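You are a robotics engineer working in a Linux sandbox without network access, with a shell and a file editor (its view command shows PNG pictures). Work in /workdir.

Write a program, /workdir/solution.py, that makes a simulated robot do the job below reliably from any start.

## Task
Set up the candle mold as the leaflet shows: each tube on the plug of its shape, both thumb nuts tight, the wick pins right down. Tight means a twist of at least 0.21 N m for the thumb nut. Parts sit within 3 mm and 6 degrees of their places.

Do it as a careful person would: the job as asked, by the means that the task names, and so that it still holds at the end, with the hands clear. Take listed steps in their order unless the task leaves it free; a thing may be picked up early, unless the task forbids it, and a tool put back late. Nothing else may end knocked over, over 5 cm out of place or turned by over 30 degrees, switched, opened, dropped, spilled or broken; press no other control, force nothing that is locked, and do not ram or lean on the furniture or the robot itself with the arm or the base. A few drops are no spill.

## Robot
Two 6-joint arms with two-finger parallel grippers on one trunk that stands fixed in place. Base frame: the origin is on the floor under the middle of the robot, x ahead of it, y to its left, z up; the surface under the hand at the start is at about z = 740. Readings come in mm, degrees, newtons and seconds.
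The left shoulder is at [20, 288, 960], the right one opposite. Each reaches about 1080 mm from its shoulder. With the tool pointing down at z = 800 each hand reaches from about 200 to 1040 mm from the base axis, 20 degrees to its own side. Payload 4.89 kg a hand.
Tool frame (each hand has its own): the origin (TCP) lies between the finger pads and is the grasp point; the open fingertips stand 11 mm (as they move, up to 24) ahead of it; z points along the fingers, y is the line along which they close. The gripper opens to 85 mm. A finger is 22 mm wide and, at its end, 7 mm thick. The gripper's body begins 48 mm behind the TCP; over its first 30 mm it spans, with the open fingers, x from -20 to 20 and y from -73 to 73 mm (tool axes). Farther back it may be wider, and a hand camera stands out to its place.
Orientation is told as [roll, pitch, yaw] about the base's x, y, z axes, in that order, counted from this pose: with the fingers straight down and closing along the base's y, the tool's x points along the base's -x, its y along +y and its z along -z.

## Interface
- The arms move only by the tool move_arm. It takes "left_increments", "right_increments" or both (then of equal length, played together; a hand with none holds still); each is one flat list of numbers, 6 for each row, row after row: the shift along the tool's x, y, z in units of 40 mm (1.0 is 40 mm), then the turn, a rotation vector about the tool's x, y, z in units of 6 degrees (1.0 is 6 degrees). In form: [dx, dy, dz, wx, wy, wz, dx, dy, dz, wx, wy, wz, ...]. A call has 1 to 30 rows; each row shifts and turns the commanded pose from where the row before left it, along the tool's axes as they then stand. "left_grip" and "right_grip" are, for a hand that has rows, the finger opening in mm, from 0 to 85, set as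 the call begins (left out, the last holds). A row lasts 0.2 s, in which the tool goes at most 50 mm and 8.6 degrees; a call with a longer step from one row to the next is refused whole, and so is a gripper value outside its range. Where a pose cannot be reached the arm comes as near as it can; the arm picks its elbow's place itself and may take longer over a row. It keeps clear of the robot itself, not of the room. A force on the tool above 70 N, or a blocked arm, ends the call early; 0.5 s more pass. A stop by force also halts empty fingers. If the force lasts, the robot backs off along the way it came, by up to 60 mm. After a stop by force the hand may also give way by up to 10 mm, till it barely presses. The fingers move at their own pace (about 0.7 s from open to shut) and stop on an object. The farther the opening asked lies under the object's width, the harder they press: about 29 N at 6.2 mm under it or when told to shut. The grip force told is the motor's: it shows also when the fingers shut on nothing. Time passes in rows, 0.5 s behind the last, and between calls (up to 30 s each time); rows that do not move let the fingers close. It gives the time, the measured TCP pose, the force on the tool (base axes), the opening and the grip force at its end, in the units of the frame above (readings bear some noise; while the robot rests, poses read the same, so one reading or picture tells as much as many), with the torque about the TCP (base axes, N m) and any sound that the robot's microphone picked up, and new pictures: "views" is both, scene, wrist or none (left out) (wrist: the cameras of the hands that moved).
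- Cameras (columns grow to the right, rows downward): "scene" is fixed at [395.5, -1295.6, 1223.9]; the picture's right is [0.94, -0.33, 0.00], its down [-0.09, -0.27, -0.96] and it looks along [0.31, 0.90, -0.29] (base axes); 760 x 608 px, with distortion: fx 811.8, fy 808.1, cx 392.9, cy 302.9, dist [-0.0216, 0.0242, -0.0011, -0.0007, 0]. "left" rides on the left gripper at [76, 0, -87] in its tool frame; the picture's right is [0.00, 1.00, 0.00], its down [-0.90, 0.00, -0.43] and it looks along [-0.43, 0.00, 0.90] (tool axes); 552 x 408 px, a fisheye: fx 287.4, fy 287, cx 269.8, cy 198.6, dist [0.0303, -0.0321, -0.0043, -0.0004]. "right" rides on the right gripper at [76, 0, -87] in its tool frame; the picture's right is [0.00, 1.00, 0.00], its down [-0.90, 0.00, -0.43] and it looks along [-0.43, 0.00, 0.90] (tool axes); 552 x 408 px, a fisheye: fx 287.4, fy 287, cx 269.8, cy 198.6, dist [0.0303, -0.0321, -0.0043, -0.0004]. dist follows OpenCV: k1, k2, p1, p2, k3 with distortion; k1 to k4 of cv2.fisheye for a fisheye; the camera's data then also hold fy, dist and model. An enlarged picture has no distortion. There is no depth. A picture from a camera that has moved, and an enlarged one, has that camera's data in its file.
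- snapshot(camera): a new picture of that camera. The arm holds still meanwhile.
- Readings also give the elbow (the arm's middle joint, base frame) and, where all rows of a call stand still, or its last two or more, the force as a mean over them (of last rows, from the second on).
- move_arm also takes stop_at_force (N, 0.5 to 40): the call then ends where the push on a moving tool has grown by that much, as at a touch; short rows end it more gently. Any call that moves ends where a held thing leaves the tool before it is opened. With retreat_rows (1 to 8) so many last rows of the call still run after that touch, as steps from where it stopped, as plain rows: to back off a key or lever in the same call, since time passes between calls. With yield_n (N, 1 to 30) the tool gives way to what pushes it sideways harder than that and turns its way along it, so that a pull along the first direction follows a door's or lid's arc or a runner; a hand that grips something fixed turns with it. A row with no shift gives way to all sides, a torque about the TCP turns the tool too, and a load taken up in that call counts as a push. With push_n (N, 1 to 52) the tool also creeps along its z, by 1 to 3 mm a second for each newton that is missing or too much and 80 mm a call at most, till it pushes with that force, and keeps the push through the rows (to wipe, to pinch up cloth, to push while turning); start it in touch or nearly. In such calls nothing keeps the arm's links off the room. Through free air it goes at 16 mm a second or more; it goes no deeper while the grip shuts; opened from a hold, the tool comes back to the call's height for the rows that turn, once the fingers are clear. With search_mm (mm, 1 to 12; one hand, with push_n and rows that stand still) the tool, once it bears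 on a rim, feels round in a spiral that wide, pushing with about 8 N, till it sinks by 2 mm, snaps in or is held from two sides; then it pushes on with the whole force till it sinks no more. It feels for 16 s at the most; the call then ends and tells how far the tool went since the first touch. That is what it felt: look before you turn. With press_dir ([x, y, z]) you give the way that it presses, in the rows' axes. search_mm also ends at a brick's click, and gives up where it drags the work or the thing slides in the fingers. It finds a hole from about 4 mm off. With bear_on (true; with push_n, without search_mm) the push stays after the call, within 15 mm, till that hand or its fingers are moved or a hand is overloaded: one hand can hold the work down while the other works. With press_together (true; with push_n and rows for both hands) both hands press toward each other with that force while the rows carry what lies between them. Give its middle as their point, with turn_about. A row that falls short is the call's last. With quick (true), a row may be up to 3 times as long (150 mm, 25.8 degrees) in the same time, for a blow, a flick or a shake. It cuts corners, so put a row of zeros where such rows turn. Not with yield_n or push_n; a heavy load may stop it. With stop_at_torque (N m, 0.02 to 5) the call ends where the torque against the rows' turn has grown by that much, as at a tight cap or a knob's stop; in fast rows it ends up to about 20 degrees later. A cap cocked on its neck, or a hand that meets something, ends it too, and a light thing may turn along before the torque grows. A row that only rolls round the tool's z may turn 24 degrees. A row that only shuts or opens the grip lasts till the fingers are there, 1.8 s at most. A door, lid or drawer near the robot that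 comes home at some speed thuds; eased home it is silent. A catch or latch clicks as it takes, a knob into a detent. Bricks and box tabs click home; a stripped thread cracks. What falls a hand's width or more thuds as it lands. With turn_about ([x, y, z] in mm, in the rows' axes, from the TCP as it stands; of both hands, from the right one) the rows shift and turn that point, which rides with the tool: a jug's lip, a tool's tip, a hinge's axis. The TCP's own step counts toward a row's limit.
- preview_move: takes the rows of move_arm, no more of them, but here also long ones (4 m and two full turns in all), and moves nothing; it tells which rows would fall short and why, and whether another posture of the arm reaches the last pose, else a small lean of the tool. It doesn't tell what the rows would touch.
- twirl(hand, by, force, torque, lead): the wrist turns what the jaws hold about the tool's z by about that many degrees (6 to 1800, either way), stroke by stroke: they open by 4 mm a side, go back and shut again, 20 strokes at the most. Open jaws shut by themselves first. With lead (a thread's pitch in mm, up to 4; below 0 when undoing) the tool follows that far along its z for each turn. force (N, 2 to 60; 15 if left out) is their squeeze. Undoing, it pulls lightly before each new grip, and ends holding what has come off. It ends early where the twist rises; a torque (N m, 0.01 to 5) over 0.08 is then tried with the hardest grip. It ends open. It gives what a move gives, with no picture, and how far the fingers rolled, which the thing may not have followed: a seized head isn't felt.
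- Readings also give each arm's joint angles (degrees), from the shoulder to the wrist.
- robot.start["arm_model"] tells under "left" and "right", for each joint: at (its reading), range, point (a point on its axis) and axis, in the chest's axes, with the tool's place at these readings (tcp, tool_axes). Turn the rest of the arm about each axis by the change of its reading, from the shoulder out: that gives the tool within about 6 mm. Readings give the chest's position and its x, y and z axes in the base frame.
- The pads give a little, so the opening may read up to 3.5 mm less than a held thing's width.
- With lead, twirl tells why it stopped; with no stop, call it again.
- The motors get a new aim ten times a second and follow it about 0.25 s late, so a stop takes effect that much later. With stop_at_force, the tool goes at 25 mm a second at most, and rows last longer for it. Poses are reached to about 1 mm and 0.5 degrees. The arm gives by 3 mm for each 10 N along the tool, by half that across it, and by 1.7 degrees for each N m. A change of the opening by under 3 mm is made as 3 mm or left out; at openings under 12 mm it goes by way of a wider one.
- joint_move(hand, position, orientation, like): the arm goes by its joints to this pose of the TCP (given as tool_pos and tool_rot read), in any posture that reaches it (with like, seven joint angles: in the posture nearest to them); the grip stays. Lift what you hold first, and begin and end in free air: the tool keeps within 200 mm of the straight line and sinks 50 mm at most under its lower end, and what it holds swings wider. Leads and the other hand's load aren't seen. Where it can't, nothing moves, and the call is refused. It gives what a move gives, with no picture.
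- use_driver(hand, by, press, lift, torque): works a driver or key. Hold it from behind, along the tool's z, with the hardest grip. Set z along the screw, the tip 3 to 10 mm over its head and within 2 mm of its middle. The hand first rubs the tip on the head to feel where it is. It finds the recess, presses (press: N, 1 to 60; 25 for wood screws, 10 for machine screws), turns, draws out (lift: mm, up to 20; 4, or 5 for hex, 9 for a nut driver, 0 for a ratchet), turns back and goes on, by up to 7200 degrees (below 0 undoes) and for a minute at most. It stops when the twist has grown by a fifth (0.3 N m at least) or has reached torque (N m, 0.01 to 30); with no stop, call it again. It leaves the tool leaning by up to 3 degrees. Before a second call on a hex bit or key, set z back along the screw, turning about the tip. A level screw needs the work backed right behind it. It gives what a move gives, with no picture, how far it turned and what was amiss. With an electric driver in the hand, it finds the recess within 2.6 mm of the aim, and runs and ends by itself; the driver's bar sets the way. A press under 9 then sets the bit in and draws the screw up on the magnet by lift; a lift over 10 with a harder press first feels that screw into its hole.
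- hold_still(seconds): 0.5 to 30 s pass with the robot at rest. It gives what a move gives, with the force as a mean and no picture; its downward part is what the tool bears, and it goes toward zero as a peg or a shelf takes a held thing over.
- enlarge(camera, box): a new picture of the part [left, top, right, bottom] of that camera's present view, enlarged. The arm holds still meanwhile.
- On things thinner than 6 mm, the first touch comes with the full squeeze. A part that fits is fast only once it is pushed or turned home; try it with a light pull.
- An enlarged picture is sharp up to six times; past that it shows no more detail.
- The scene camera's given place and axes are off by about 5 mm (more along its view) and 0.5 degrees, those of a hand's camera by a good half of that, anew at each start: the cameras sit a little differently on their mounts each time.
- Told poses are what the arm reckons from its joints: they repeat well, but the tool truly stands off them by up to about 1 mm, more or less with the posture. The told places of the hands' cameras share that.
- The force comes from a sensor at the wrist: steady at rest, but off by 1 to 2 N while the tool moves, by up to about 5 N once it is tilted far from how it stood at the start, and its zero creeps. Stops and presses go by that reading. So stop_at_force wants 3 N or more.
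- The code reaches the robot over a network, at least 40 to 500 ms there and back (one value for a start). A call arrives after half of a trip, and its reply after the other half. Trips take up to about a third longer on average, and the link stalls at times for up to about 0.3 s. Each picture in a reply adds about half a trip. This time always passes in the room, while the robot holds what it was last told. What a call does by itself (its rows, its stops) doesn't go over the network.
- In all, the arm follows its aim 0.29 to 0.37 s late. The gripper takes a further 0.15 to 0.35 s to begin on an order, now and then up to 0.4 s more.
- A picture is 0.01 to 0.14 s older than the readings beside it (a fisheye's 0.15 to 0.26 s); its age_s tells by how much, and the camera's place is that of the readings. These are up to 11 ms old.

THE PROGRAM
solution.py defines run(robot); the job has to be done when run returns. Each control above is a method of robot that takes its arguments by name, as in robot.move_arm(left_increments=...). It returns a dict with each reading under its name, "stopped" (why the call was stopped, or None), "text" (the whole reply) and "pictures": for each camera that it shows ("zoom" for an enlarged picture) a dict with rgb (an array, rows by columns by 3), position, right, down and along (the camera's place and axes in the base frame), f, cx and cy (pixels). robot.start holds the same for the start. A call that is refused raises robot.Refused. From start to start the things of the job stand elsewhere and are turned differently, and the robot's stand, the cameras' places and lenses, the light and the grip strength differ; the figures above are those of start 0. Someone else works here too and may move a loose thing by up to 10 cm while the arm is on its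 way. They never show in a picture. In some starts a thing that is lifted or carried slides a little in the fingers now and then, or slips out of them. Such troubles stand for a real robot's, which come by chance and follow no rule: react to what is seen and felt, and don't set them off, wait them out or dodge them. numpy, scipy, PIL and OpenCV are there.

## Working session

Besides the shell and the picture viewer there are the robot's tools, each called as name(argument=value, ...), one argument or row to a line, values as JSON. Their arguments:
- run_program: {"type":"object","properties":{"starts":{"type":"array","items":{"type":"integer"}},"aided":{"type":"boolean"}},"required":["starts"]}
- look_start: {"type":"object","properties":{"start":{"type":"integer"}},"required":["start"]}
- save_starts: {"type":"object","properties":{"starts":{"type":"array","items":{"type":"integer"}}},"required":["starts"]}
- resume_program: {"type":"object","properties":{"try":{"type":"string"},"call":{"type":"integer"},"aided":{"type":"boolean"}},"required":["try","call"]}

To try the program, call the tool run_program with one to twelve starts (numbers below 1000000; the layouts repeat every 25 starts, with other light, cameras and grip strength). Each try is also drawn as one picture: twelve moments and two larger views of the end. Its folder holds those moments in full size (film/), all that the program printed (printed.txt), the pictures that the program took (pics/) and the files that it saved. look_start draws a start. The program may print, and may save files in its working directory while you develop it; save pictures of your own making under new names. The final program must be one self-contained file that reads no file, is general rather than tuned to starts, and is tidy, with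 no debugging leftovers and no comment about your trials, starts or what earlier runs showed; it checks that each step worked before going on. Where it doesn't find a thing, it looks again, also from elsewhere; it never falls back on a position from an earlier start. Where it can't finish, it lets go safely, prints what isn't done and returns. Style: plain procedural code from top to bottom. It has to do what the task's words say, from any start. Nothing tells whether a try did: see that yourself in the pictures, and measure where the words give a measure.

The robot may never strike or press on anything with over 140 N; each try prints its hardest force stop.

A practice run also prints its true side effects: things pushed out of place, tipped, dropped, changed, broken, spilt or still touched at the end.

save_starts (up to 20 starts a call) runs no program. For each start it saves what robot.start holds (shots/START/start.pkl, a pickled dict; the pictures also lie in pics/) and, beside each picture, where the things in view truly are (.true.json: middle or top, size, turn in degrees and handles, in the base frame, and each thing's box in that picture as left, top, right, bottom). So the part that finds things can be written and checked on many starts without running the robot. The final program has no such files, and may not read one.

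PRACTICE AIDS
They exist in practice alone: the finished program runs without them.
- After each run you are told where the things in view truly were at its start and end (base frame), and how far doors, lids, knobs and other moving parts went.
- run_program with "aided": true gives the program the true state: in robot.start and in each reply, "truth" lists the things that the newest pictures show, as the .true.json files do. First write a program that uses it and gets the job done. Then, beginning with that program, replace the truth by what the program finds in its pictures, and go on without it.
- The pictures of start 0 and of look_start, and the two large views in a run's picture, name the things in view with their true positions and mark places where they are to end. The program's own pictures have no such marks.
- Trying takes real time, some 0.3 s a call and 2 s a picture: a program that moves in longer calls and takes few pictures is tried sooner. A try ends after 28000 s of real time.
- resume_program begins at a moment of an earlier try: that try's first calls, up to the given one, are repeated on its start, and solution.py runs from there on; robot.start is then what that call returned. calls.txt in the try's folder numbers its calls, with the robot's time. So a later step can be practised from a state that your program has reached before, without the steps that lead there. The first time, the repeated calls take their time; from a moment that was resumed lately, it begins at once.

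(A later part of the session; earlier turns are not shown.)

View /workdir/v/s.jpg

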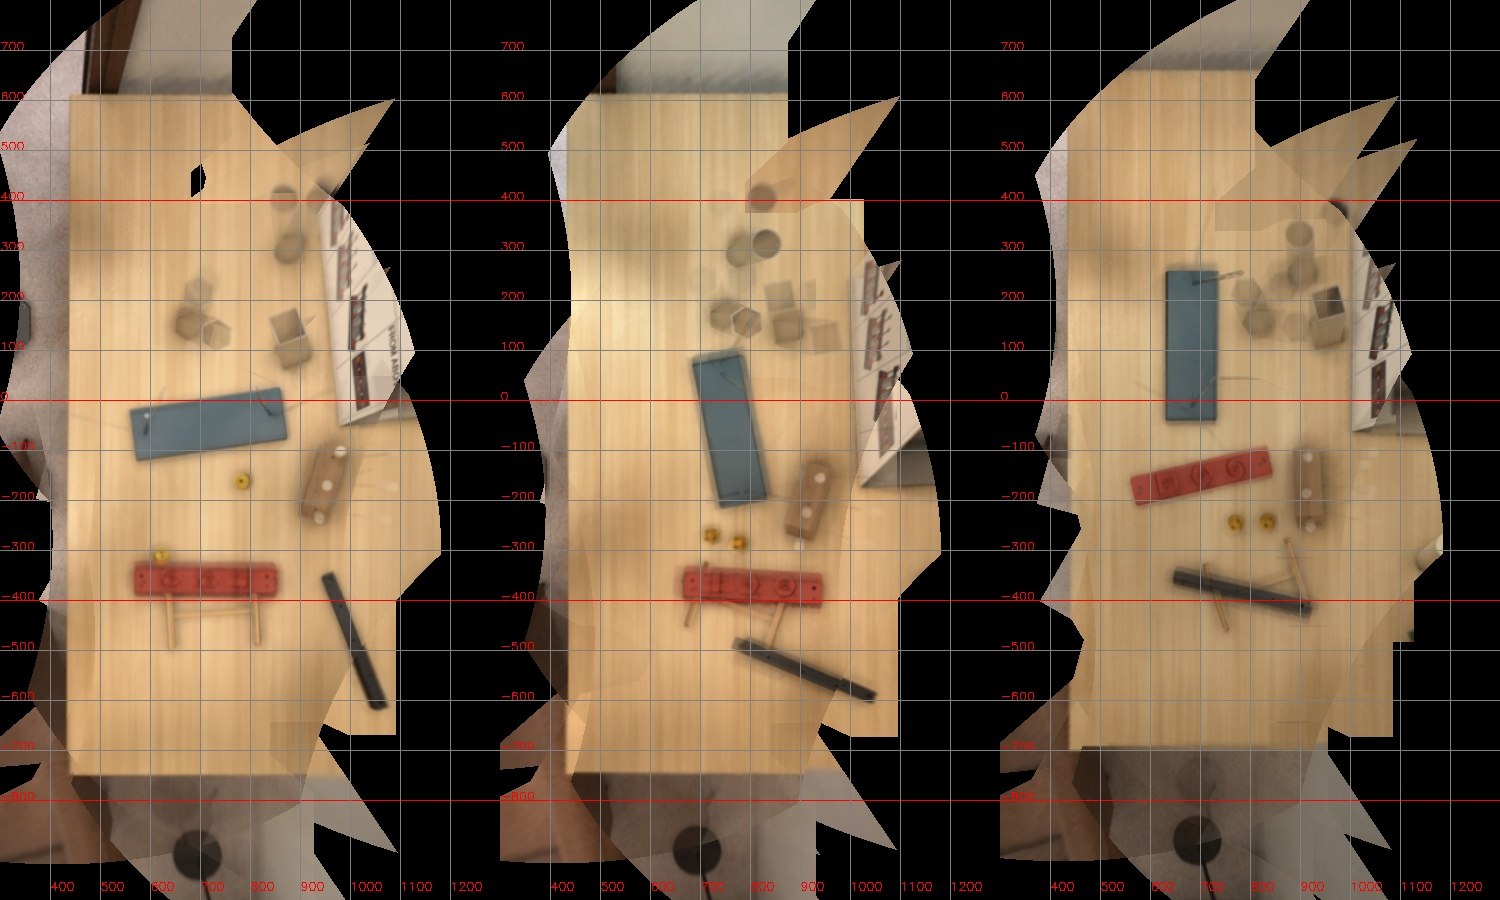

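```bash
cd /workdir && wc -l src/*.py && cat src/10_head.py src/20_geom.py src/30_parts.py
```

```text
   19 src/10_head.py
   99 src/20_geom.py
  161 src/30_parts.py
  305 src/40_vision.py
  184 src/50_arm.py
  277 src/60_look.py
  262 src/70_plan.py
  408 src/80_job.py
 1715 total
"""Set up the pillar candle mold: seal, three tubes, clamp bar, two thumb nuts, three wick pins.

Every part is found in the hand cameras' pictures, measured again once it is in the fingers, and
put in place with guarded moves.  Lengths are in mm, angles in degrees, poses are 4 x 4 matrices.
A part's frame has its origin in the middle of its underside and z along its axis.
"""
from functools import cache
from types import SimpleNamespace

import cv2
import numpy as np
from numpy.linalg import inv, norm
from scipy.linalg import eigvalsh
from scipy.spatial.transform import Rotation

TABLE = 740.0
HANDS = ("right", "left")
OTHER = {"right": "left", "left": "right"}


# ---------------------------------------------------------------- geometry

def frame(shift=(0, 0, 0), turn=(0, 0, 0)):
    """The pose with this position and this rotation vector."""
    pose = np.eye(4)
    pose[:3, :3] = cv2.Rodrigues(np.radians(np.asarray(turn, float)))[0]
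    pose[:3, 3] = shift
    return pose


def turn_of(pose):
    return Rotation.from_matrix(pose[:3, :3]).as_rotvec(degrees=True)


def apply(pose, points):
    return np.asarray(points, float) @ pose[:3, :3].T + pose[:3, 3]


def unit(vectors):
    return vectors / (norm(vectors, axis=-1, keepdims=True) + 1e-12)


def standing(x, y, z, yaw=0.0):
    return frame((x, y, z), (0, 0, yaw))


def pointing_down(x, y, z, yaw=0.0):
    return standing(x, y, z, yaw) @ frame(turn=(0, 180, 0))


def raised(pose, height):
    return frame((0, 0, height)) @ pose


def yaw_of(pose):
    return np.degrees(np.arctan2(pose[1, 0], pose[0, 0]))


def level(pose):
    """The nearest pose that stands flat on the table."""
    return standing(*pose[:2, 3], TABLE, yaw_of(pose))


def lean_of(pose):
    """The angle between a frame's z axis and the vertical line."""
    return np.degrees(np.arccos(min(1.0, abs(pose[2, 2]))))


def fallen(pose):
    return pose[2, 2] < 0.8


def wrap(angle):
    return (angle + 180) % 360 - 180


def box(pose, low, high):
    """A solid block: its middle's pose and its half sizes."""
    low, high = np.asarray(low, float), np.asarray(high, float)
    return pose @ frame((low + high) / 2), (high - low) / 2


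def distance_to(block, points):
    """Signed distance of points from a block."""
    beyond = np.abs(apply(inv(block[0]), points)) - block[1]
    return norm(np.maximum(beyond, 0), axis=-1) + np.minimum(beyond.max(axis=-1), 0)


def bottom_of(blocks):
    return min(pose[2, 3] - abs(pose[2, :3]) @ half for pose, half in blocks)


def hidden_by(blocks, eye, points):
    hidden = np.zeros(len(points), bool)
    for pose, half in blocks:
        local = inv(pose)
        start = apply(local, eye)
        ray = apply(local, points) - start + 1e-9
        a, b = (-half - start) / ray, (half - start) / ray
        enter, leave = np.minimum(a, b).max(axis=1), np.maximum(a, b).min(axis=1)
        hidden |= (enter < leave) & (enter < 1) & (leave > 0)
    return hidden


def fingertip(gap):
    """How far the fingertips stand ahead of the TCP."""
    return float(np.interp(gap, (0, 15, 29, 50, 58, 70, 85), (24, 24.2, 23.7, 21.2, 19.5, 16.3, 11)))


def gripper_blocks(tool, gap):
    """The parts of the gripper that can stand in the hand camera's view."""
    half, tip = gap / 2, fingertip(gap)
    blocks = [box(tool, (-22, -70, -120), (22, 70, -44))]
    for side in (tool, tool @ frame(turn=(0, 0, 180))):
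        blocks.append(box(side, (-12.5, half - 1, -60), (12.5, half + 15, tip + 1.5)))
        blocks.append(box(side, (-22, half - 12, -90), (22, half + 38, tip - 35)))
    return blocks


# ---------------------------------------------------------------- the parts

STUD_X, STUD_TOP, BASE_TOP = 125.0, 131.0, 16.0
STUD_ENDS = np.array([(-STUD_X, 0, 0), (STUD_X, 0, 0)])
SEAL_PLATE, SEAL_TOP = 8.0, 16.0
TUBE_HEIGHT, BAR_HEIGHT, REST_HEIGHT = 75.0, 12.0, 14.0
NUT_HEIGHT, NUT_COLLAR = 16.0, 4.0
PIN_LENGTH, PIN_HEAD = 112.0, 19.0
PLUG_X = {"round": -70.0, "hex": 0.0, "square": 70.0}
SIDES = {"round": 0, "hex": 6, "square": 4}
TUBES, PLATES = tuple(PLUG_X), ("seal", "bar")
NAMES = {"base": "base", "seal": "seal", "round": "round tube", "hex": "hexagonal tube", "square": "square tube",
         "bar": "clamp bar", "nut": "thumb nut", "pin": "wick pin"}
TURNED_OVER, END_FOR_END = frame((0, 0, SEAL_PLATE), (180, 0, 0)), frame(turn=(0, 0, 180))
ON_ITS_SIDE = frame((0, BAR_HEIGHT / 2, 12), (90, 0, 0))

# Colour steps from the inside of an edge to its outside; only their sign is used.
ANY, LIGHT, DARK = (0, 0, 0), (1, 1, 1), (-1, -1, -1)
RED, BLUE, GREY, BRASS = (1, -1.25, 0), (-1, 0, 1.3), (-0.5, 0.3, 1), (0.65, 0, -1)
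UP = np.array([0.0, 0.0, 1.0])


def rim(sides, apothem, x, z, count):
    """Points round a level circle or polygon, with their directions along and outward."""
    if sides:
        angle = np.repeat(np.arange(sides), count // sides) * 2 * np.pi / sides + np.pi / 2
        along = np.tile(np.linspace(-0.85, 0.85, count // sides), sides) * np.tan(np.pi / sides)
    else:
        angle, along = np.arange(count) * 2 * np.pi / count, np.zeros(count)
    outward = np.stack([np.cos(angle), np.sin(angle), 0 * angle], axis=1)
    tangent = np.cross(UP, outward)
    return apothem * (outward + along[:, None] * tangent) + (x, 0, z), tangent, outward


def facing(edge, eye, toward=True):
    """The stretch of a rim whose wall faces the eye, or faces away from it."""
    keep = (np.sum((eye - edge[0]) * edge[2], axis=1) > 0) == toward
    return tuple(column[keep] for column in edge)


def flanks(sides, apothem, x, low, high, eye, count):
    """The two upright lines that bound a rod or a prism as the eye sees it."""
    offset = eye[:2] - (x, 0)
    bearing, distance = np.arctan2(offset[1], offset[0]), norm(offset)
    radius = apothem / np.cos(np.pi / sides) if sides else apothem
    if distance < radius * 1.2:
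        return np.zeros((3, 0, 3))
    angle = bearing + np.array([-1, 1]) * np.arccos(radius / distance)
    if sides:
        corners = (np.arange(sides) + 0.5) * 2 * np.pi / sides + np.pi / 2
        spread = np.sin(corners - bearing) / (distance - radius * np.cos(corners - bearing))
        angle = corners[[spread.argmin(), spread.argmax()]]
    angle = np.repeat(angle, count)
    outward = np.stack([np.cos(angle), np.sin(angle), 0 * angle], axis=1)
    height = np.tile(np.linspace(low, high, count), 2)
    return radius * outward + (x, 0, 0) + height[:, None] * UP, np.tile(UP, (2 * count, 1)), outward


def cylinder(sides, apothem, low, high, eye, count):
    """The silhouette of a rod or a prism, and the whole rim of an end that faces the eye."""
    bottom, top = (rim(sides, apothem, 0, z, count) for z in (low, high))
    return [bottom if eye[2] < low else facing(bottom, eye), top if eye[2] > high else facing(top, eye),
            flanks(sides, apothem, 0, 0.9 * low + 0.1 * high, 0.1 * low + 0.9 * high, eye, count // 4)]


def line(start, end, outward, count=16):
    points = np.linspace(start, end, count)
    return points, np.tile(unit(points[-1] - points[0]), (count, 1)), np.tile(outward, (count, 1))


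def pin_point(eye):
    """The silhouette of a pin's conical point."""
    opening = np.degrees(np.arccos(np.clip(0.25 * eye[2] / (norm(eye[:2]) + 1e-9), -1, 1)))
    bearing = np.degrees(np.arctan2(eye[1], eye[0]))
    sides = [standing(0, 0, 0, bearing + angle) for angle in (-opening, opening)]
    return [line(*apply(side, [(0.6, 0, 0.4), (1.9, 0, 5.6)]), side[:3, 0] - UP / 4, 8) for side in sides]


def plate(length, width, corner, low, high, eye):
    """The silhouette of a flat oblong plate."""
    edges, (back, front) = [], (low, high) if eye[2] > low else (high, low)
    for outward, away, half in (((1, 0, 0), length, width), ((-1, 0, 0), length, width),
                                ((0, 1, 0), width, length), ((0, -1, 0), width, length)):
        outward, away, half = np.array(outward, float), away / 2, half / 2 - corner - 1
        tangent = np.cross(UP, outward)
        along = np.linspace(-half, half, int(10 + half / 3))[:, None]
        points = outward * away + along * tangent + UP * (back if eye @ outward > away else front)
        edges.append((points, tangent + 0 * along, outward + 0 * along))
    return tuple(np.vstack(column) for column in zip(*edges))


def outline(kind, eye):
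    """A part's visible edges in its own frame: points, tangents, outward directions, colour steps."""
    clear_top = eye[2] - 0.25 * norm(eye[:2])
    neck = PIN_LENGTH - PIN_HEAD
    if kind == "base":
        edges = [(plate(299.4, 99.4, 3, 1, BASE_TOP - 0.8, eye), BLUE)]
        for x in (-STUD_X, STUD_X):
            edges.append((rim(0, 3.0, x, STUD_TOP, 20), ANY))
            edges.append((flanks(0, 4.0, x, STUD_TOP - 20, STUD_TOP - 3, eye, 10), ANY))
    elif kind == "seal" and eye[2] < 0:
        edges = [(plate(280, 58, 6, 0, SEAL_PLATE, eye), RED)]
        edges += [(rim(0, 4.6, x, 0, 16), ANY) for x in (-STUD_X, STUD_X)]
        edges += [(rim(0, 2.3, x, 0, 16), ANY) for x in PLUG_X.values()]
    elif kind == "seal":
        edges = [(plate(280, 58, 6, 0, SEAL_PLATE, eye), RED)]
        edges += [(rim(0, 4.6, x, SEAL_PLATE, 16), ANY) for x in (-STUD_X, STUD_X)]
        for tube, x in PLUG_X.items():
            edges.append((rim(SIDES[tube], 19.0, x, SEAL_TOP, 48), LIGHT))
            edges.append((rim(SIDES[tube], 12.0, x, SEAL_TOP, 36), DARK))
    elif kind in ("bar", "bar over mold"):
        edges = [(plate(280, 24, 3, 0, BAR_HEIGHT, eye), DARK if kind == "bar" else ANY)]
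        edges += [(rim(0, 4.6, x, BAR_HEIGHT, 20), ANY) for x in (-STUD_X, STUD_X)]
        edges += [(rim(0, 2.7, x, BAR_HEIGHT, 16), ANY) for x in PLUG_X.values()]
    elif kind == "nut" and clear_top > NUT_HEIGHT:
        edges = [(rim(0, 14.0, 0, NUT_HEIGHT, 48), ANY), (rim(0, 4.3, 0, NUT_HEIGHT, 24), ANY),
                 (facing(rim(0, 14.25, 0, NUT_COLLAR, 48), eye), BRASS)]
    elif kind == "nut":
        edges = [(edge, ANY) for edge in cylinder(0, 14.1, NUT_COLLAR, NUT_HEIGHT, eye, 36)]
        edges += [(facing(rim(0, 9.0, 0, 0, 32), eye), ANY)] * bool(eye[2] < NUT_HEIGHT)
        edges += [(rim(0, 5.25, 0, 0, 24), ANY)] * bool(eye[2] < -norm(eye[:2]) / 4)
    elif kind in ("pin", "whole pin") and clear_top > PIN_LENGTH:
        edges = [(facing(rim(0, 7.6, 0, PIN_LENGTH - 3, 32), eye, False), GREY),
                 (rim(0, 6.1, 0, PIN_LENGTH, 24), ANY),
                 (facing(rim(0, 7.6, 0, neck + 1, 32), eye), ANY),
                 (flanks(0, 7.6, 0, neck + 2, PIN_LENGTH - 4, eye, 8), ANY),
                 (flanks(0, 2.0, 0, 34 if kind == "pin" else 8, neck - 25, eye, 12), ANY)]
        if kind == "whole pin":
            edges += [(edge, ANY) for edge in pin_point(eye)]
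    elif kind in ("pin", "whole pin"):
        edges = [(edge, ANY) for edge in (*cylinder(0, 6.1, neck, PIN_LENGTH, eye, 20)[:2], *pin_point(eye),
                                          flanks(0, 7.5, 0, neck + 2, PIN_LENGTH - 4, eye, 8),
                                          flanks(0, 2.0, 0, 8, neck - 10, eye, 16))]
    elif clear_top > TUBE_HEIGHT:
        sides = SIDES[kind]
        edges = [(rim(sides, 25.0, 0, TUBE_HEIGHT, 72), ANY),
                 (rim(sides, 22.5, 0, TUBE_HEIGHT, 72), np.negative(GREY)),
                 (flanks(sides, 25.0, 0, 3, TUBE_HEIGHT - 6, eye, 10), ANY),
                 (facing(rim(sides, 25.0, 0, 0, 36), eye), ANY)]
    else:
        edges = [(edge, ANY) for edge in cylinder(SIDES[kind], 25.0, 0, TUBE_HEIGHT, eye, 60)]
    columns = [np.vstack([edge[i] for edge, _ in edges]) for i in range(3)]
    return (*columns, np.vstack([np.tile(step, (len(edge[0]), 1)) for edge, step in edges]))


def solids(kind, pose):
    """Blocks that enclose a part."""
    if kind == "base":
        return [box(pose, (-150, -50, 0), (150, 50, BASE_TOP))] + [
            box(pose, (x - 4, -4, 0), (x + 4, 4, STUD_TOP)) for x in (-STUD_X, STUD_X)]
    if kind == "seal":
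        return [box(pose, (-140, -29, 0), (140, 29, SEAL_PLATE)),
                box(pose, (-92, -22, 0), (92, 22, SEAL_TOP))]
    if kind == "pin":
        return [box(pose, (-2, -2, 0), (2, 2, PIN_LENGTH)),
                box(pose, (-7.5, -7.5, PIN_LENGTH - PIN_HEAD), (7.5, 7.5, PIN_LENGTH))]
    x, y, z = {"bar": (140, 12, BAR_HEIGHT), "nut": (14, 14, NUT_HEIGHT),
               "hex": (28, 25, TUBE_HEIGHT)}.get(kind, (25, 25, TUBE_HEIGHT))
    return [box(pose, (-x, -y, 0), (x, y, z))]
```

```bash
cd /workdir && cat src/40_vision.py
```

```text
# ---------------------------------------------------------------- pictures

PLACES = 16


def make_view(picture, tool, gap, mount):
    """A picture with all that is needed to project into it.  mount corrects the camera's told place."""
    told = np.eye(4)
    left, _, right = np.linalg.svd(np.array([picture[axis] for axis in ("right", "down", "along")]).T)
    told[:3, :3], told[:3, 3] = left @ right, picture["position"]
    return SimpleNamespace(
        image=cv2.GaussianBlur(np.asarray(picture["rgb"], np.float32), (0, 0), 0.6),
        camera=tool @ mount @ inv(tool) @ told, tool=tool, screens=gripper_blocks(tool, gap),
        focal=np.array([picture["f"], picture.get("fy", picture["f"])]),
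        centre=np.array([picture["cx"], picture["cy"]]) - 0.5,
        fisheye=picture["dist"] if picture.get("model") == "fisheye" else None)


def remounted(view, mount):
    """The same view with a further correction of the camera's place on the hand."""
    view = SimpleNamespace(**vars(view))
    view.camera = view.tool @ mount @ inv(view.tool) @ view.camera
    return view


def project(view, points):
    """Pixels of points; those far off the camera's axis land outside the picture."""
    local = apply(inv(view.camera), points)
    radius = np.hypot(local[..., 0], local[..., 1]) + 1e-9
    angle = np.arctan2(radius, local[..., 2])
    if view.fisheye is None:
        spread = np.tan(np.minimum(angle, 1.5))
    else:
        spread = angle * (1 + sum(k * angle ** (2 * i + 2) for i, k in enumerate(view.fisheye)))
    spread = np.where(angle < 0.95, spread, 10.0)
    return view.centre + view.focal * local[..., :2] * (spread / radius)[..., None]


def in_sight(view, points, margin=2, screens=()):
    pixels = project(view, points)
    inside = np.all((pixels > margin) & (pixels < np.array(view.image.shape[1::-1]) - 1 - margin), axis=1)
    inside[inside] = ~hidden_by([*view.screens, *screens], view.camera[:3, 3], points[inside])
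    return inside


def sample(image, pixels):
    pixels = pixels.astype(np.float32)
    return cv2.remap(image, pixels[..., 0], pixels[..., 1], cv2.INTER_LINEAR, borderMode=cv2.BORDER_REPLICATE)


def find_edges(view, kind, pose, reach, screens):
    """Search across each visible edge point of a part for steps of colour in the picture.

    Row by row the result tells how clear a step there is at each of evenly spaced places, and
    exactly how far off it lies, in mm across the line of sight.
    """
    eye = view.camera[:3, 3]
    points, tangent, outward, colour = outline(kind, apply(inv(pose), eye))
    points, tangent, outward = apply(pose, points), tangent @ pose[:3, :3].T, outward @ pose[:3, :3].T
    seen = in_sight(view, points, 4, screens)
    if not seen.any():
        return None
    points, tangent, outward, colour = (column[seen] for column in (points, tangent, outward, colour))
    grain = norm(points - eye, axis=1) / view.focal[0]
    pitch = np.maximum(grain / 2, reach / PLACES)
    across = unit(np.cross(points - eye, tangent))
    across *= np.sign(np.sum(across * outward, axis=1))[:, None]
    origin = project(view, points)
    sideways = project(view, points + across * pitch[:, None]) - origin
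    lengthways = unit(project(view, points + tangent * grain[:, None]) - origin)
    line = origin[:, None] + np.arange(-PLACES - 3, PLACES + 4)[:, None] * sideways[:, None]
    strips = np.array([sample(view.image, line + shift * lengthways[:, None]) for shift in (-2, -1, 0, 1, 2)])
    profile = strips.mean(axis=0)
    change = profile[:, :-4] - profile[:, 4:]
    strength = norm(change, axis=2)
    before, middle, after = strength[:, :-2], strength[:, 1:-1], strength[:, 2:]
    peak = (middle >= before) & (middle > after) & (np.einsum("ijk,ik->ij", change[:, 1:-1], colour) >= 0)
    slant = norm(strips[0] - strips[-1], axis=2)[:, 3:-3]
    clarity = peak * np.sqrt(np.clip((middle - 3 - 0.7 * slant) / 20, 0, 1))
    vertex = 0.5 * (before - after) / np.minimum(before - 2 * middle + after, -1e-6)
    offset = (np.arange(-PLACES, PLACES + 1) + np.clip(vertex, -0.5, 0.5)) * pitch[:, None]
    return SimpleNamespace(points=points, across=across, grain=grain, pitch=pitch, offset=offset,
                           clarity=clarity * (0.6 + 0.4 * np.minimum(middle / 80, 1)))


def motion_terms(edges, about):
    """How the edge points move across the line of sight as the part shifts along and turns about a frame's axes."""
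    turning = np.radians(np.cross(edges.points - about[:3, 3], edges.across))
    return np.hstack([edges.across @ about[:3, :3], turning @ about[:3, :3]])


def best_jump(terms, clarity, pitch, spread):
    """Of many small moves of a part, the one that puts most of its edge points on steps of colour."""
    merit = cv2.GaussianBlur(cv2.dilate(clarity, np.ones((1, 3))), (7, 1), 1.5)
    merit = np.pad(merit, ((0, 0), (1, 1)))
    random, best = np.random.default_rng(0), np.zeros(len(spread))
    for scale in (1.0, 0.4, 0.15):
        jumps = np.vstack([best, best + random.uniform(-1, 1, (1200, len(spread))) * spread * scale])
        places = np.clip(np.rint(jumps @ terms.T / pitch).astype(int) + PLACES + 1, 0, 2 * PLACES + 2)
        best = jumps[merit[np.arange(len(terms)), places].sum(axis=1).argmax()]
    return best


def fit(kind, guess, views, slack, reach, about=None, screens=(), mount_slack=None):
    """Fit a part's outline to the pictures.

    slack tells how far the guess may be off along and about the axes of the frame `about`, and reach
    how far from the guess an edge is looked for.  With mount_slack the camera's place on the hand is
    fitted too.  The result holds the pose, the number of matched points, their share of the visible
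    outline, that share again in the direction of motion where it is least, and the mount's correction.
    """
    about = guess if about is None else about
    slack = np.concatenate([slack, np.full(6, 1e-6) if mount_slack is None else mount_slack])
    change, pose, mount, matched, firmness = np.zeros(12), guess, np.eye(4), np.zeros(1), 0.0
    for stage in range(5):
        terms, found = [], []
        for view in views:
            edges = find_edges(remounted(view, mount), kind, pose, reach * 0.5 ** stage, screens)
            if edges is not None:
                found.append(edges)
                terms.append(np.hstack([motion_terms(edges, about), -motion_terms(edges, view.tool)]))
        if not found:
            break
        terms = np.vstack(terms)
        offsets, grain, pitch, clarities = (np.concatenate([vars(edges)[key] for edges in found])
                                            for key in ("offset", "grain", "pitch", "clarity"))
        noise = 0.1 + 0.5 * grain
        step = best_jump(terms, clarities, pitch, slack * 0.4 ** stage) if stage < 2 else np.zeros(12)
        for width in np.geomspace(6 if stage < 3 else 3, 1.5, 8):
            width = np.maximum(width * pitch, noise)[:, None]
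            weights = clarities / (1 + ((offsets - (terms @ step)[:, None]) / width) ** 2) ** 2
            pick = np.arange(len(terms)), weights.argmax(axis=1)
            weighted = terms.T * 0.2 * weights[pick] / noise ** 2
            step = np.linalg.solve(weighted @ terms + np.diag(slack ** -2),
                                   weighted @ offsets[pick] - change / slack ** 2)
        change += step
        pose = about @ frame(change[:3], change[3:6]) @ inv(about) @ guess
        mount = frame(change[6:9], change[9:])
        matched = np.minimum(clarities[pick] / 0.6, 1) * np.exp(-((offsets[pick] - terms @ step) / (1.5 * noise)) ** 2)
        levers = terms * slack / noise[:, None]
        firmness = eigvalsh(levers.T * matched @ levers + 10 * np.eye(12), levers.T @ levers + 10 * np.eye(12))[0]
    # The outline of the seal's plain underside matches its top as well, so it counts for less.
    share = matched.mean() * (0.6 if kind == "seal" and pose[2, 2] < -0.3 else 1)
    return SimpleNamespace(pose=pose, support=matched.sum(), share=share, firmness=firmness, mount=mount)


# ---------------------------------------------------------------- finding parts on the table

CELL = 2.0
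WORK_AREA = np.array([[470.0, -800.0], [1100.0, 460.0]])


def ramp(values, start, end):
    return np.clip((values - start) / (end - start), 0, 1)


def likeness(view, kind):
    """How much each pixel looks like a part, by its colour against the table's."""
    red, green, blue = np.log(view.image + 5).transpose(2, 0, 1)
    red, blue = red - green, blue - green
    wood = (red > 0.04) & (red < 0.3) & (blue < -0.15) & (blue > -0.45) & (green > 4.5)
    if not wood.any():
        return np.zeros_like(red)
    red, green, blue = (channel - np.median(channel[wood]) for channel in (red, green, blue))
    if kind == "base":
        return np.maximum(ramp(blue - red, 0.35, 0.5), 0.6 * np.maximum(ramp(red, 0.25, 0.45), ramp(-green, 0.5, 0.9)))
    if kind == "seal":
        return ramp(red, 0.25, 0.45)
    if kind == "bar":
        return ramp(-green, 0.2, 0.6) * ramp(blue - red, 0.05, 0.2) * ramp(red, -0.25, -0.18)
    if kind == "nut":
        glare = ramp(green, 0.12, 0.25) * ramp(-red, 0.03, 0.1) * ramp(blue, 0.1, 0)
        return np.maximum(ramp(-blue, 0.15, 0.45), glare)
    if kind == "bright metal":
        return ramp(blue - red, 0.08, 0.22) * ramp(green, -0.35, -0.1)
    if kind == "bare table":
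        relief = cv2.morphologyEx(cv2.GaussianBlur(green, (0, 0), 1), cv2.MORPH_GRADIENT, np.ones((7, 7)))
        return ramp(relief, 0.25, 0.15) * ramp(abs(blue - red), 0.3, 0.2) * ramp(green, -0.7, -0.5)
    return ramp(-green, 0.1, 0.9) * ramp(abs(blue - red), 0.5, 0.3)


def plan_view(views, kind, height):
    """The views' likeness to something, merged on a level plane at a height over the table."""
    grid = np.stack(np.meshgrid(*(np.arange(*span, CELL) for span in WORK_AREA.T), [TABLE + height]), -1)[:, :, 0]
    total, weights = 0.0, 1e-3
    for view in views:
        steepness = unit(view.camera[:3, 3] - grid)[..., 2] ** 4
        weight = steepness * in_sight(view, grid.reshape(-1, 3)).reshape(steepness.shape)
        total = total + weight * sample(likeness(view, kind), project(view, grid))
        weights = weights + weight
    return (total / weights).astype(np.float32)


def footprint(length, width, yaw):
    """A filter that answers to an oblong (or, with no length, round) patch with a free border."""
    reach = np.ceil((np.hypot(length, width) / 2 + 10) / CELL)
    x, y = np.meshgrid(*[np.arange(-reach, reach + 1) * CELL] * 2)
    cos, sin = np.cos(np.radians(yaw)), np.sin(np.radians(yaw))
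    beyond = np.hypot(x, y) - width / 2
    if length:
        beyond = np.maximum(abs(x * cos + y * sin) - length / 2, abs(y * cos - x * sin) - width / 2)
    inner, border = beyond < 0, (beyond > 3) & (beyond < 10)
    return (inner / inner.sum() - border / border.sum()).astype(np.float32)


def peaks(score, least, apart, count):
    """The cells of a plan with the highest scores, some way apart: column, row and place on the table."""
    score, found = score.copy(), []
    while len(found) < count and score.max() > least:
        row, column = np.unravel_index(score.argmax(), score.shape)
        found.append((column, row, WORK_AREA[0] + CELL * np.array([column, row])))
        cv2.circle(score, (int(column), int(row)), int(apart / CELL), 0, -1)
    return found


def leaflet_in(plan):
    """The cells that the leaflet covers, and those behind it: it is as bright as the metal parts, but much wider."""
    bright = cv2.morphologyEx((plan > 0.5).astype(np.uint8), cv2.MORPH_CLOSE, np.ones((41, 1)))
    wide = cv2.morphologyEx(bright, cv2.MORPH_OPEN, np.ones((101, 13)))
    wide[:, :plan.shape[1] // 2] = 0
    return np.maximum.accumulate(cv2.dilate(wide, np.ones((41, 7))), axis=1) > 0


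def patches(views, kind, length, width, height, count=6):
    """Poses on the table under the patches of this look, size and height that stand out most."""
    plan = plan_view(views, kind, height)
    yaws = np.arange(0, 180, 3) if length else [0]
    scores = np.array([cv2.filter2D(plan, -1, footprint(length, width, yaw), borderType=cv2.BORDER_CONSTANT)
                       for yaw in yaws])
    best = scores.max(axis=0)
    if kind == "bright metal" or kind in TUBES:
        best[leaflet_in(plan_view(views, "bright metal", height) if kind in TUBES else plan)] = 0
    return [standing(*place, TABLE, yaws[scores[:, row, column].argmax()])
            for column, row, place in peaks(best, 0.12, width * 0.6 + 12, count)]


def lying(spot, height, along, yaw=0.0, pitch=0.0):
    """The pose of a part on its side, with the point that far along its axis at a height over a spot."""
    return spot @ standing(0, 0, height, yaw) @ frame(turn=(0, 90 + pitch, 0)) @ standing(0, 0, -along, 90)


def nut_stances(spot):
    """A nut on a spot: upright, upside down, and on its edge."""
    return [spot, spot @ frame((0, 0, NUT_HEIGHT), (180, 0, 0))] + [lying(spot, 14, 10, yaw) for yaw in range(0, 360, 30)]


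def upright_guesses(views, kind):
    """For each patch that may be a part as it was laid out, the poses that it may have there."""
    if kind == "base":
        return [[spot] for spot in patches(views, kind, 300, 100, 12, 3)]
    if kind == "seal":
        return [[spot @ standing(0, 0, 9, end) @ frame(turn=(roll, 0, 0)) for end in (0, 180) for roll in (0, -20, 20)]
                for spot in patches(views, kind, 280, 58, 15, 2)]
    if kind == "bar":
        return [[raised(spot, height) for height in (0, 7, REST_HEIGHT)] for spot in patches(views, kind, 280, 26, 18, 2)]
    if kind == "nut":
        return [[spot] for spot in patches(views, kind, 0, 28, 12)]
    if kind == "pin":
        return [[raised(spot, 6)] for spot in patches(views, "bright metal", 0, 15, 110)]
    yaws = {"round": (0,), "hex": (0, 20, 40), "square": (0, 22, 45, 67)}[kind]
    return [[spot @ standing(0, 0, 0, yaw) for yaw in yaws] for spot in patches(views, kind, 0, 46, 75)]


def plate_over(views, kind, spot):
    """The pose, at any height and slant near a spot, in which a plate best covers what looks like it in all views."""
    half = WIDTH[kind] / 2
    probes = np.array([(x, side * (half + out), 5, -np.sign(out)) for x in np.linspace(-125, 125, 6)
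                       for side in (-1, 1) for out in (-6, 8)] +
                      [(end * (140 + out), y, 5, -np.sign(out)) for y in (-half / 2, 0, half / 2)
                       for end in (-1, 1) for out in (-8, 10)])
    masks = [cv2.GaussianBlur(likeness(view, kind), (0, 0), 2) for view in views]
    random = np.random.default_rng(0)
    moves = random.uniform((-70, -50, 0, -35, -40, -25), (70, 50, 130, 35, 40, 25), (1500, 6))
    for _ in range(12):
        turns = Rotation.from_euler("xyz", moves[:, 3:], degrees=True).as_matrix()
        points = apply(spot, probes[:, :3] @ turns.transpose(0, 2, 1) + moves[:, None, :3])
        scores = sum(sample(mask, project(view, points)) for view, mask in zip(views, masks)) @ probes[:, 3]
        best = moves[np.argsort(-scores)[:40]]
        moves = random.multivariate_normal(best.mean(axis=0), 1.5 * np.cov(best.T), 600)
    return spot @ frame(best[0, :3], Rotation.from_euler("xyz", best[0, 3:], degrees=True).as_rotvec(degrees=True))


def fallen_guesses(views, kind):
    """The same for a part that has been dropped; a pin's point may have come to rest on something."""
    if kind == "nut":
        return [nut_stances(raised(spot, floor)) for floor in (0, BASE_TOP) for spot in patches(views, kind, 0, 26, floor + 14, 3)]
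    if kind == "pin":
        return [[lying(spot, floor + 7.5, PIN_LENGTH - PIN_HEAD / 2, yaw, pitch) for yaw in range(0, 360, 12) for pitch in (0, 18)]
                for floor in (0, BASE_TOP) for spot in patches(views, "bright metal", 0, 17, floor + 11, 4)]
    if kind in TUBES:
        return [[lying(spot, 25, TUBE_HEIGHT / 2, yaw) for yaw in (0, -15, 15)]
                for spot in patches(views, "bright metal", 75, 36, 47, 4)]
    poses = [plate_over(views, kind, spot) for spot in patches(views, kind, 280, WIDTH[kind], 40, 2 if kind == "seal" else 4)]
    if kind == "seal":
        poses += [pose @ TURNED_OVER for pose in poses]
    else:
        poses += [spot @ ON_ITS_SIDE for spot in patches(views, kind, 280, 14, 16, 2)]
    return [[pose, pose @ END_FOR_END] for pose in poses]


def free_room(views):
    """A plan that tells how far the bare table reaches all round each cell."""
    bare = np.pad(plan_view(views, "bare table", 5) > 0.6, 1).astype(np.uint8)
    return cv2.distanceTransform(bare, cv2.DIST_L2, 5)[1:-1, 1:-1] * CELL
```

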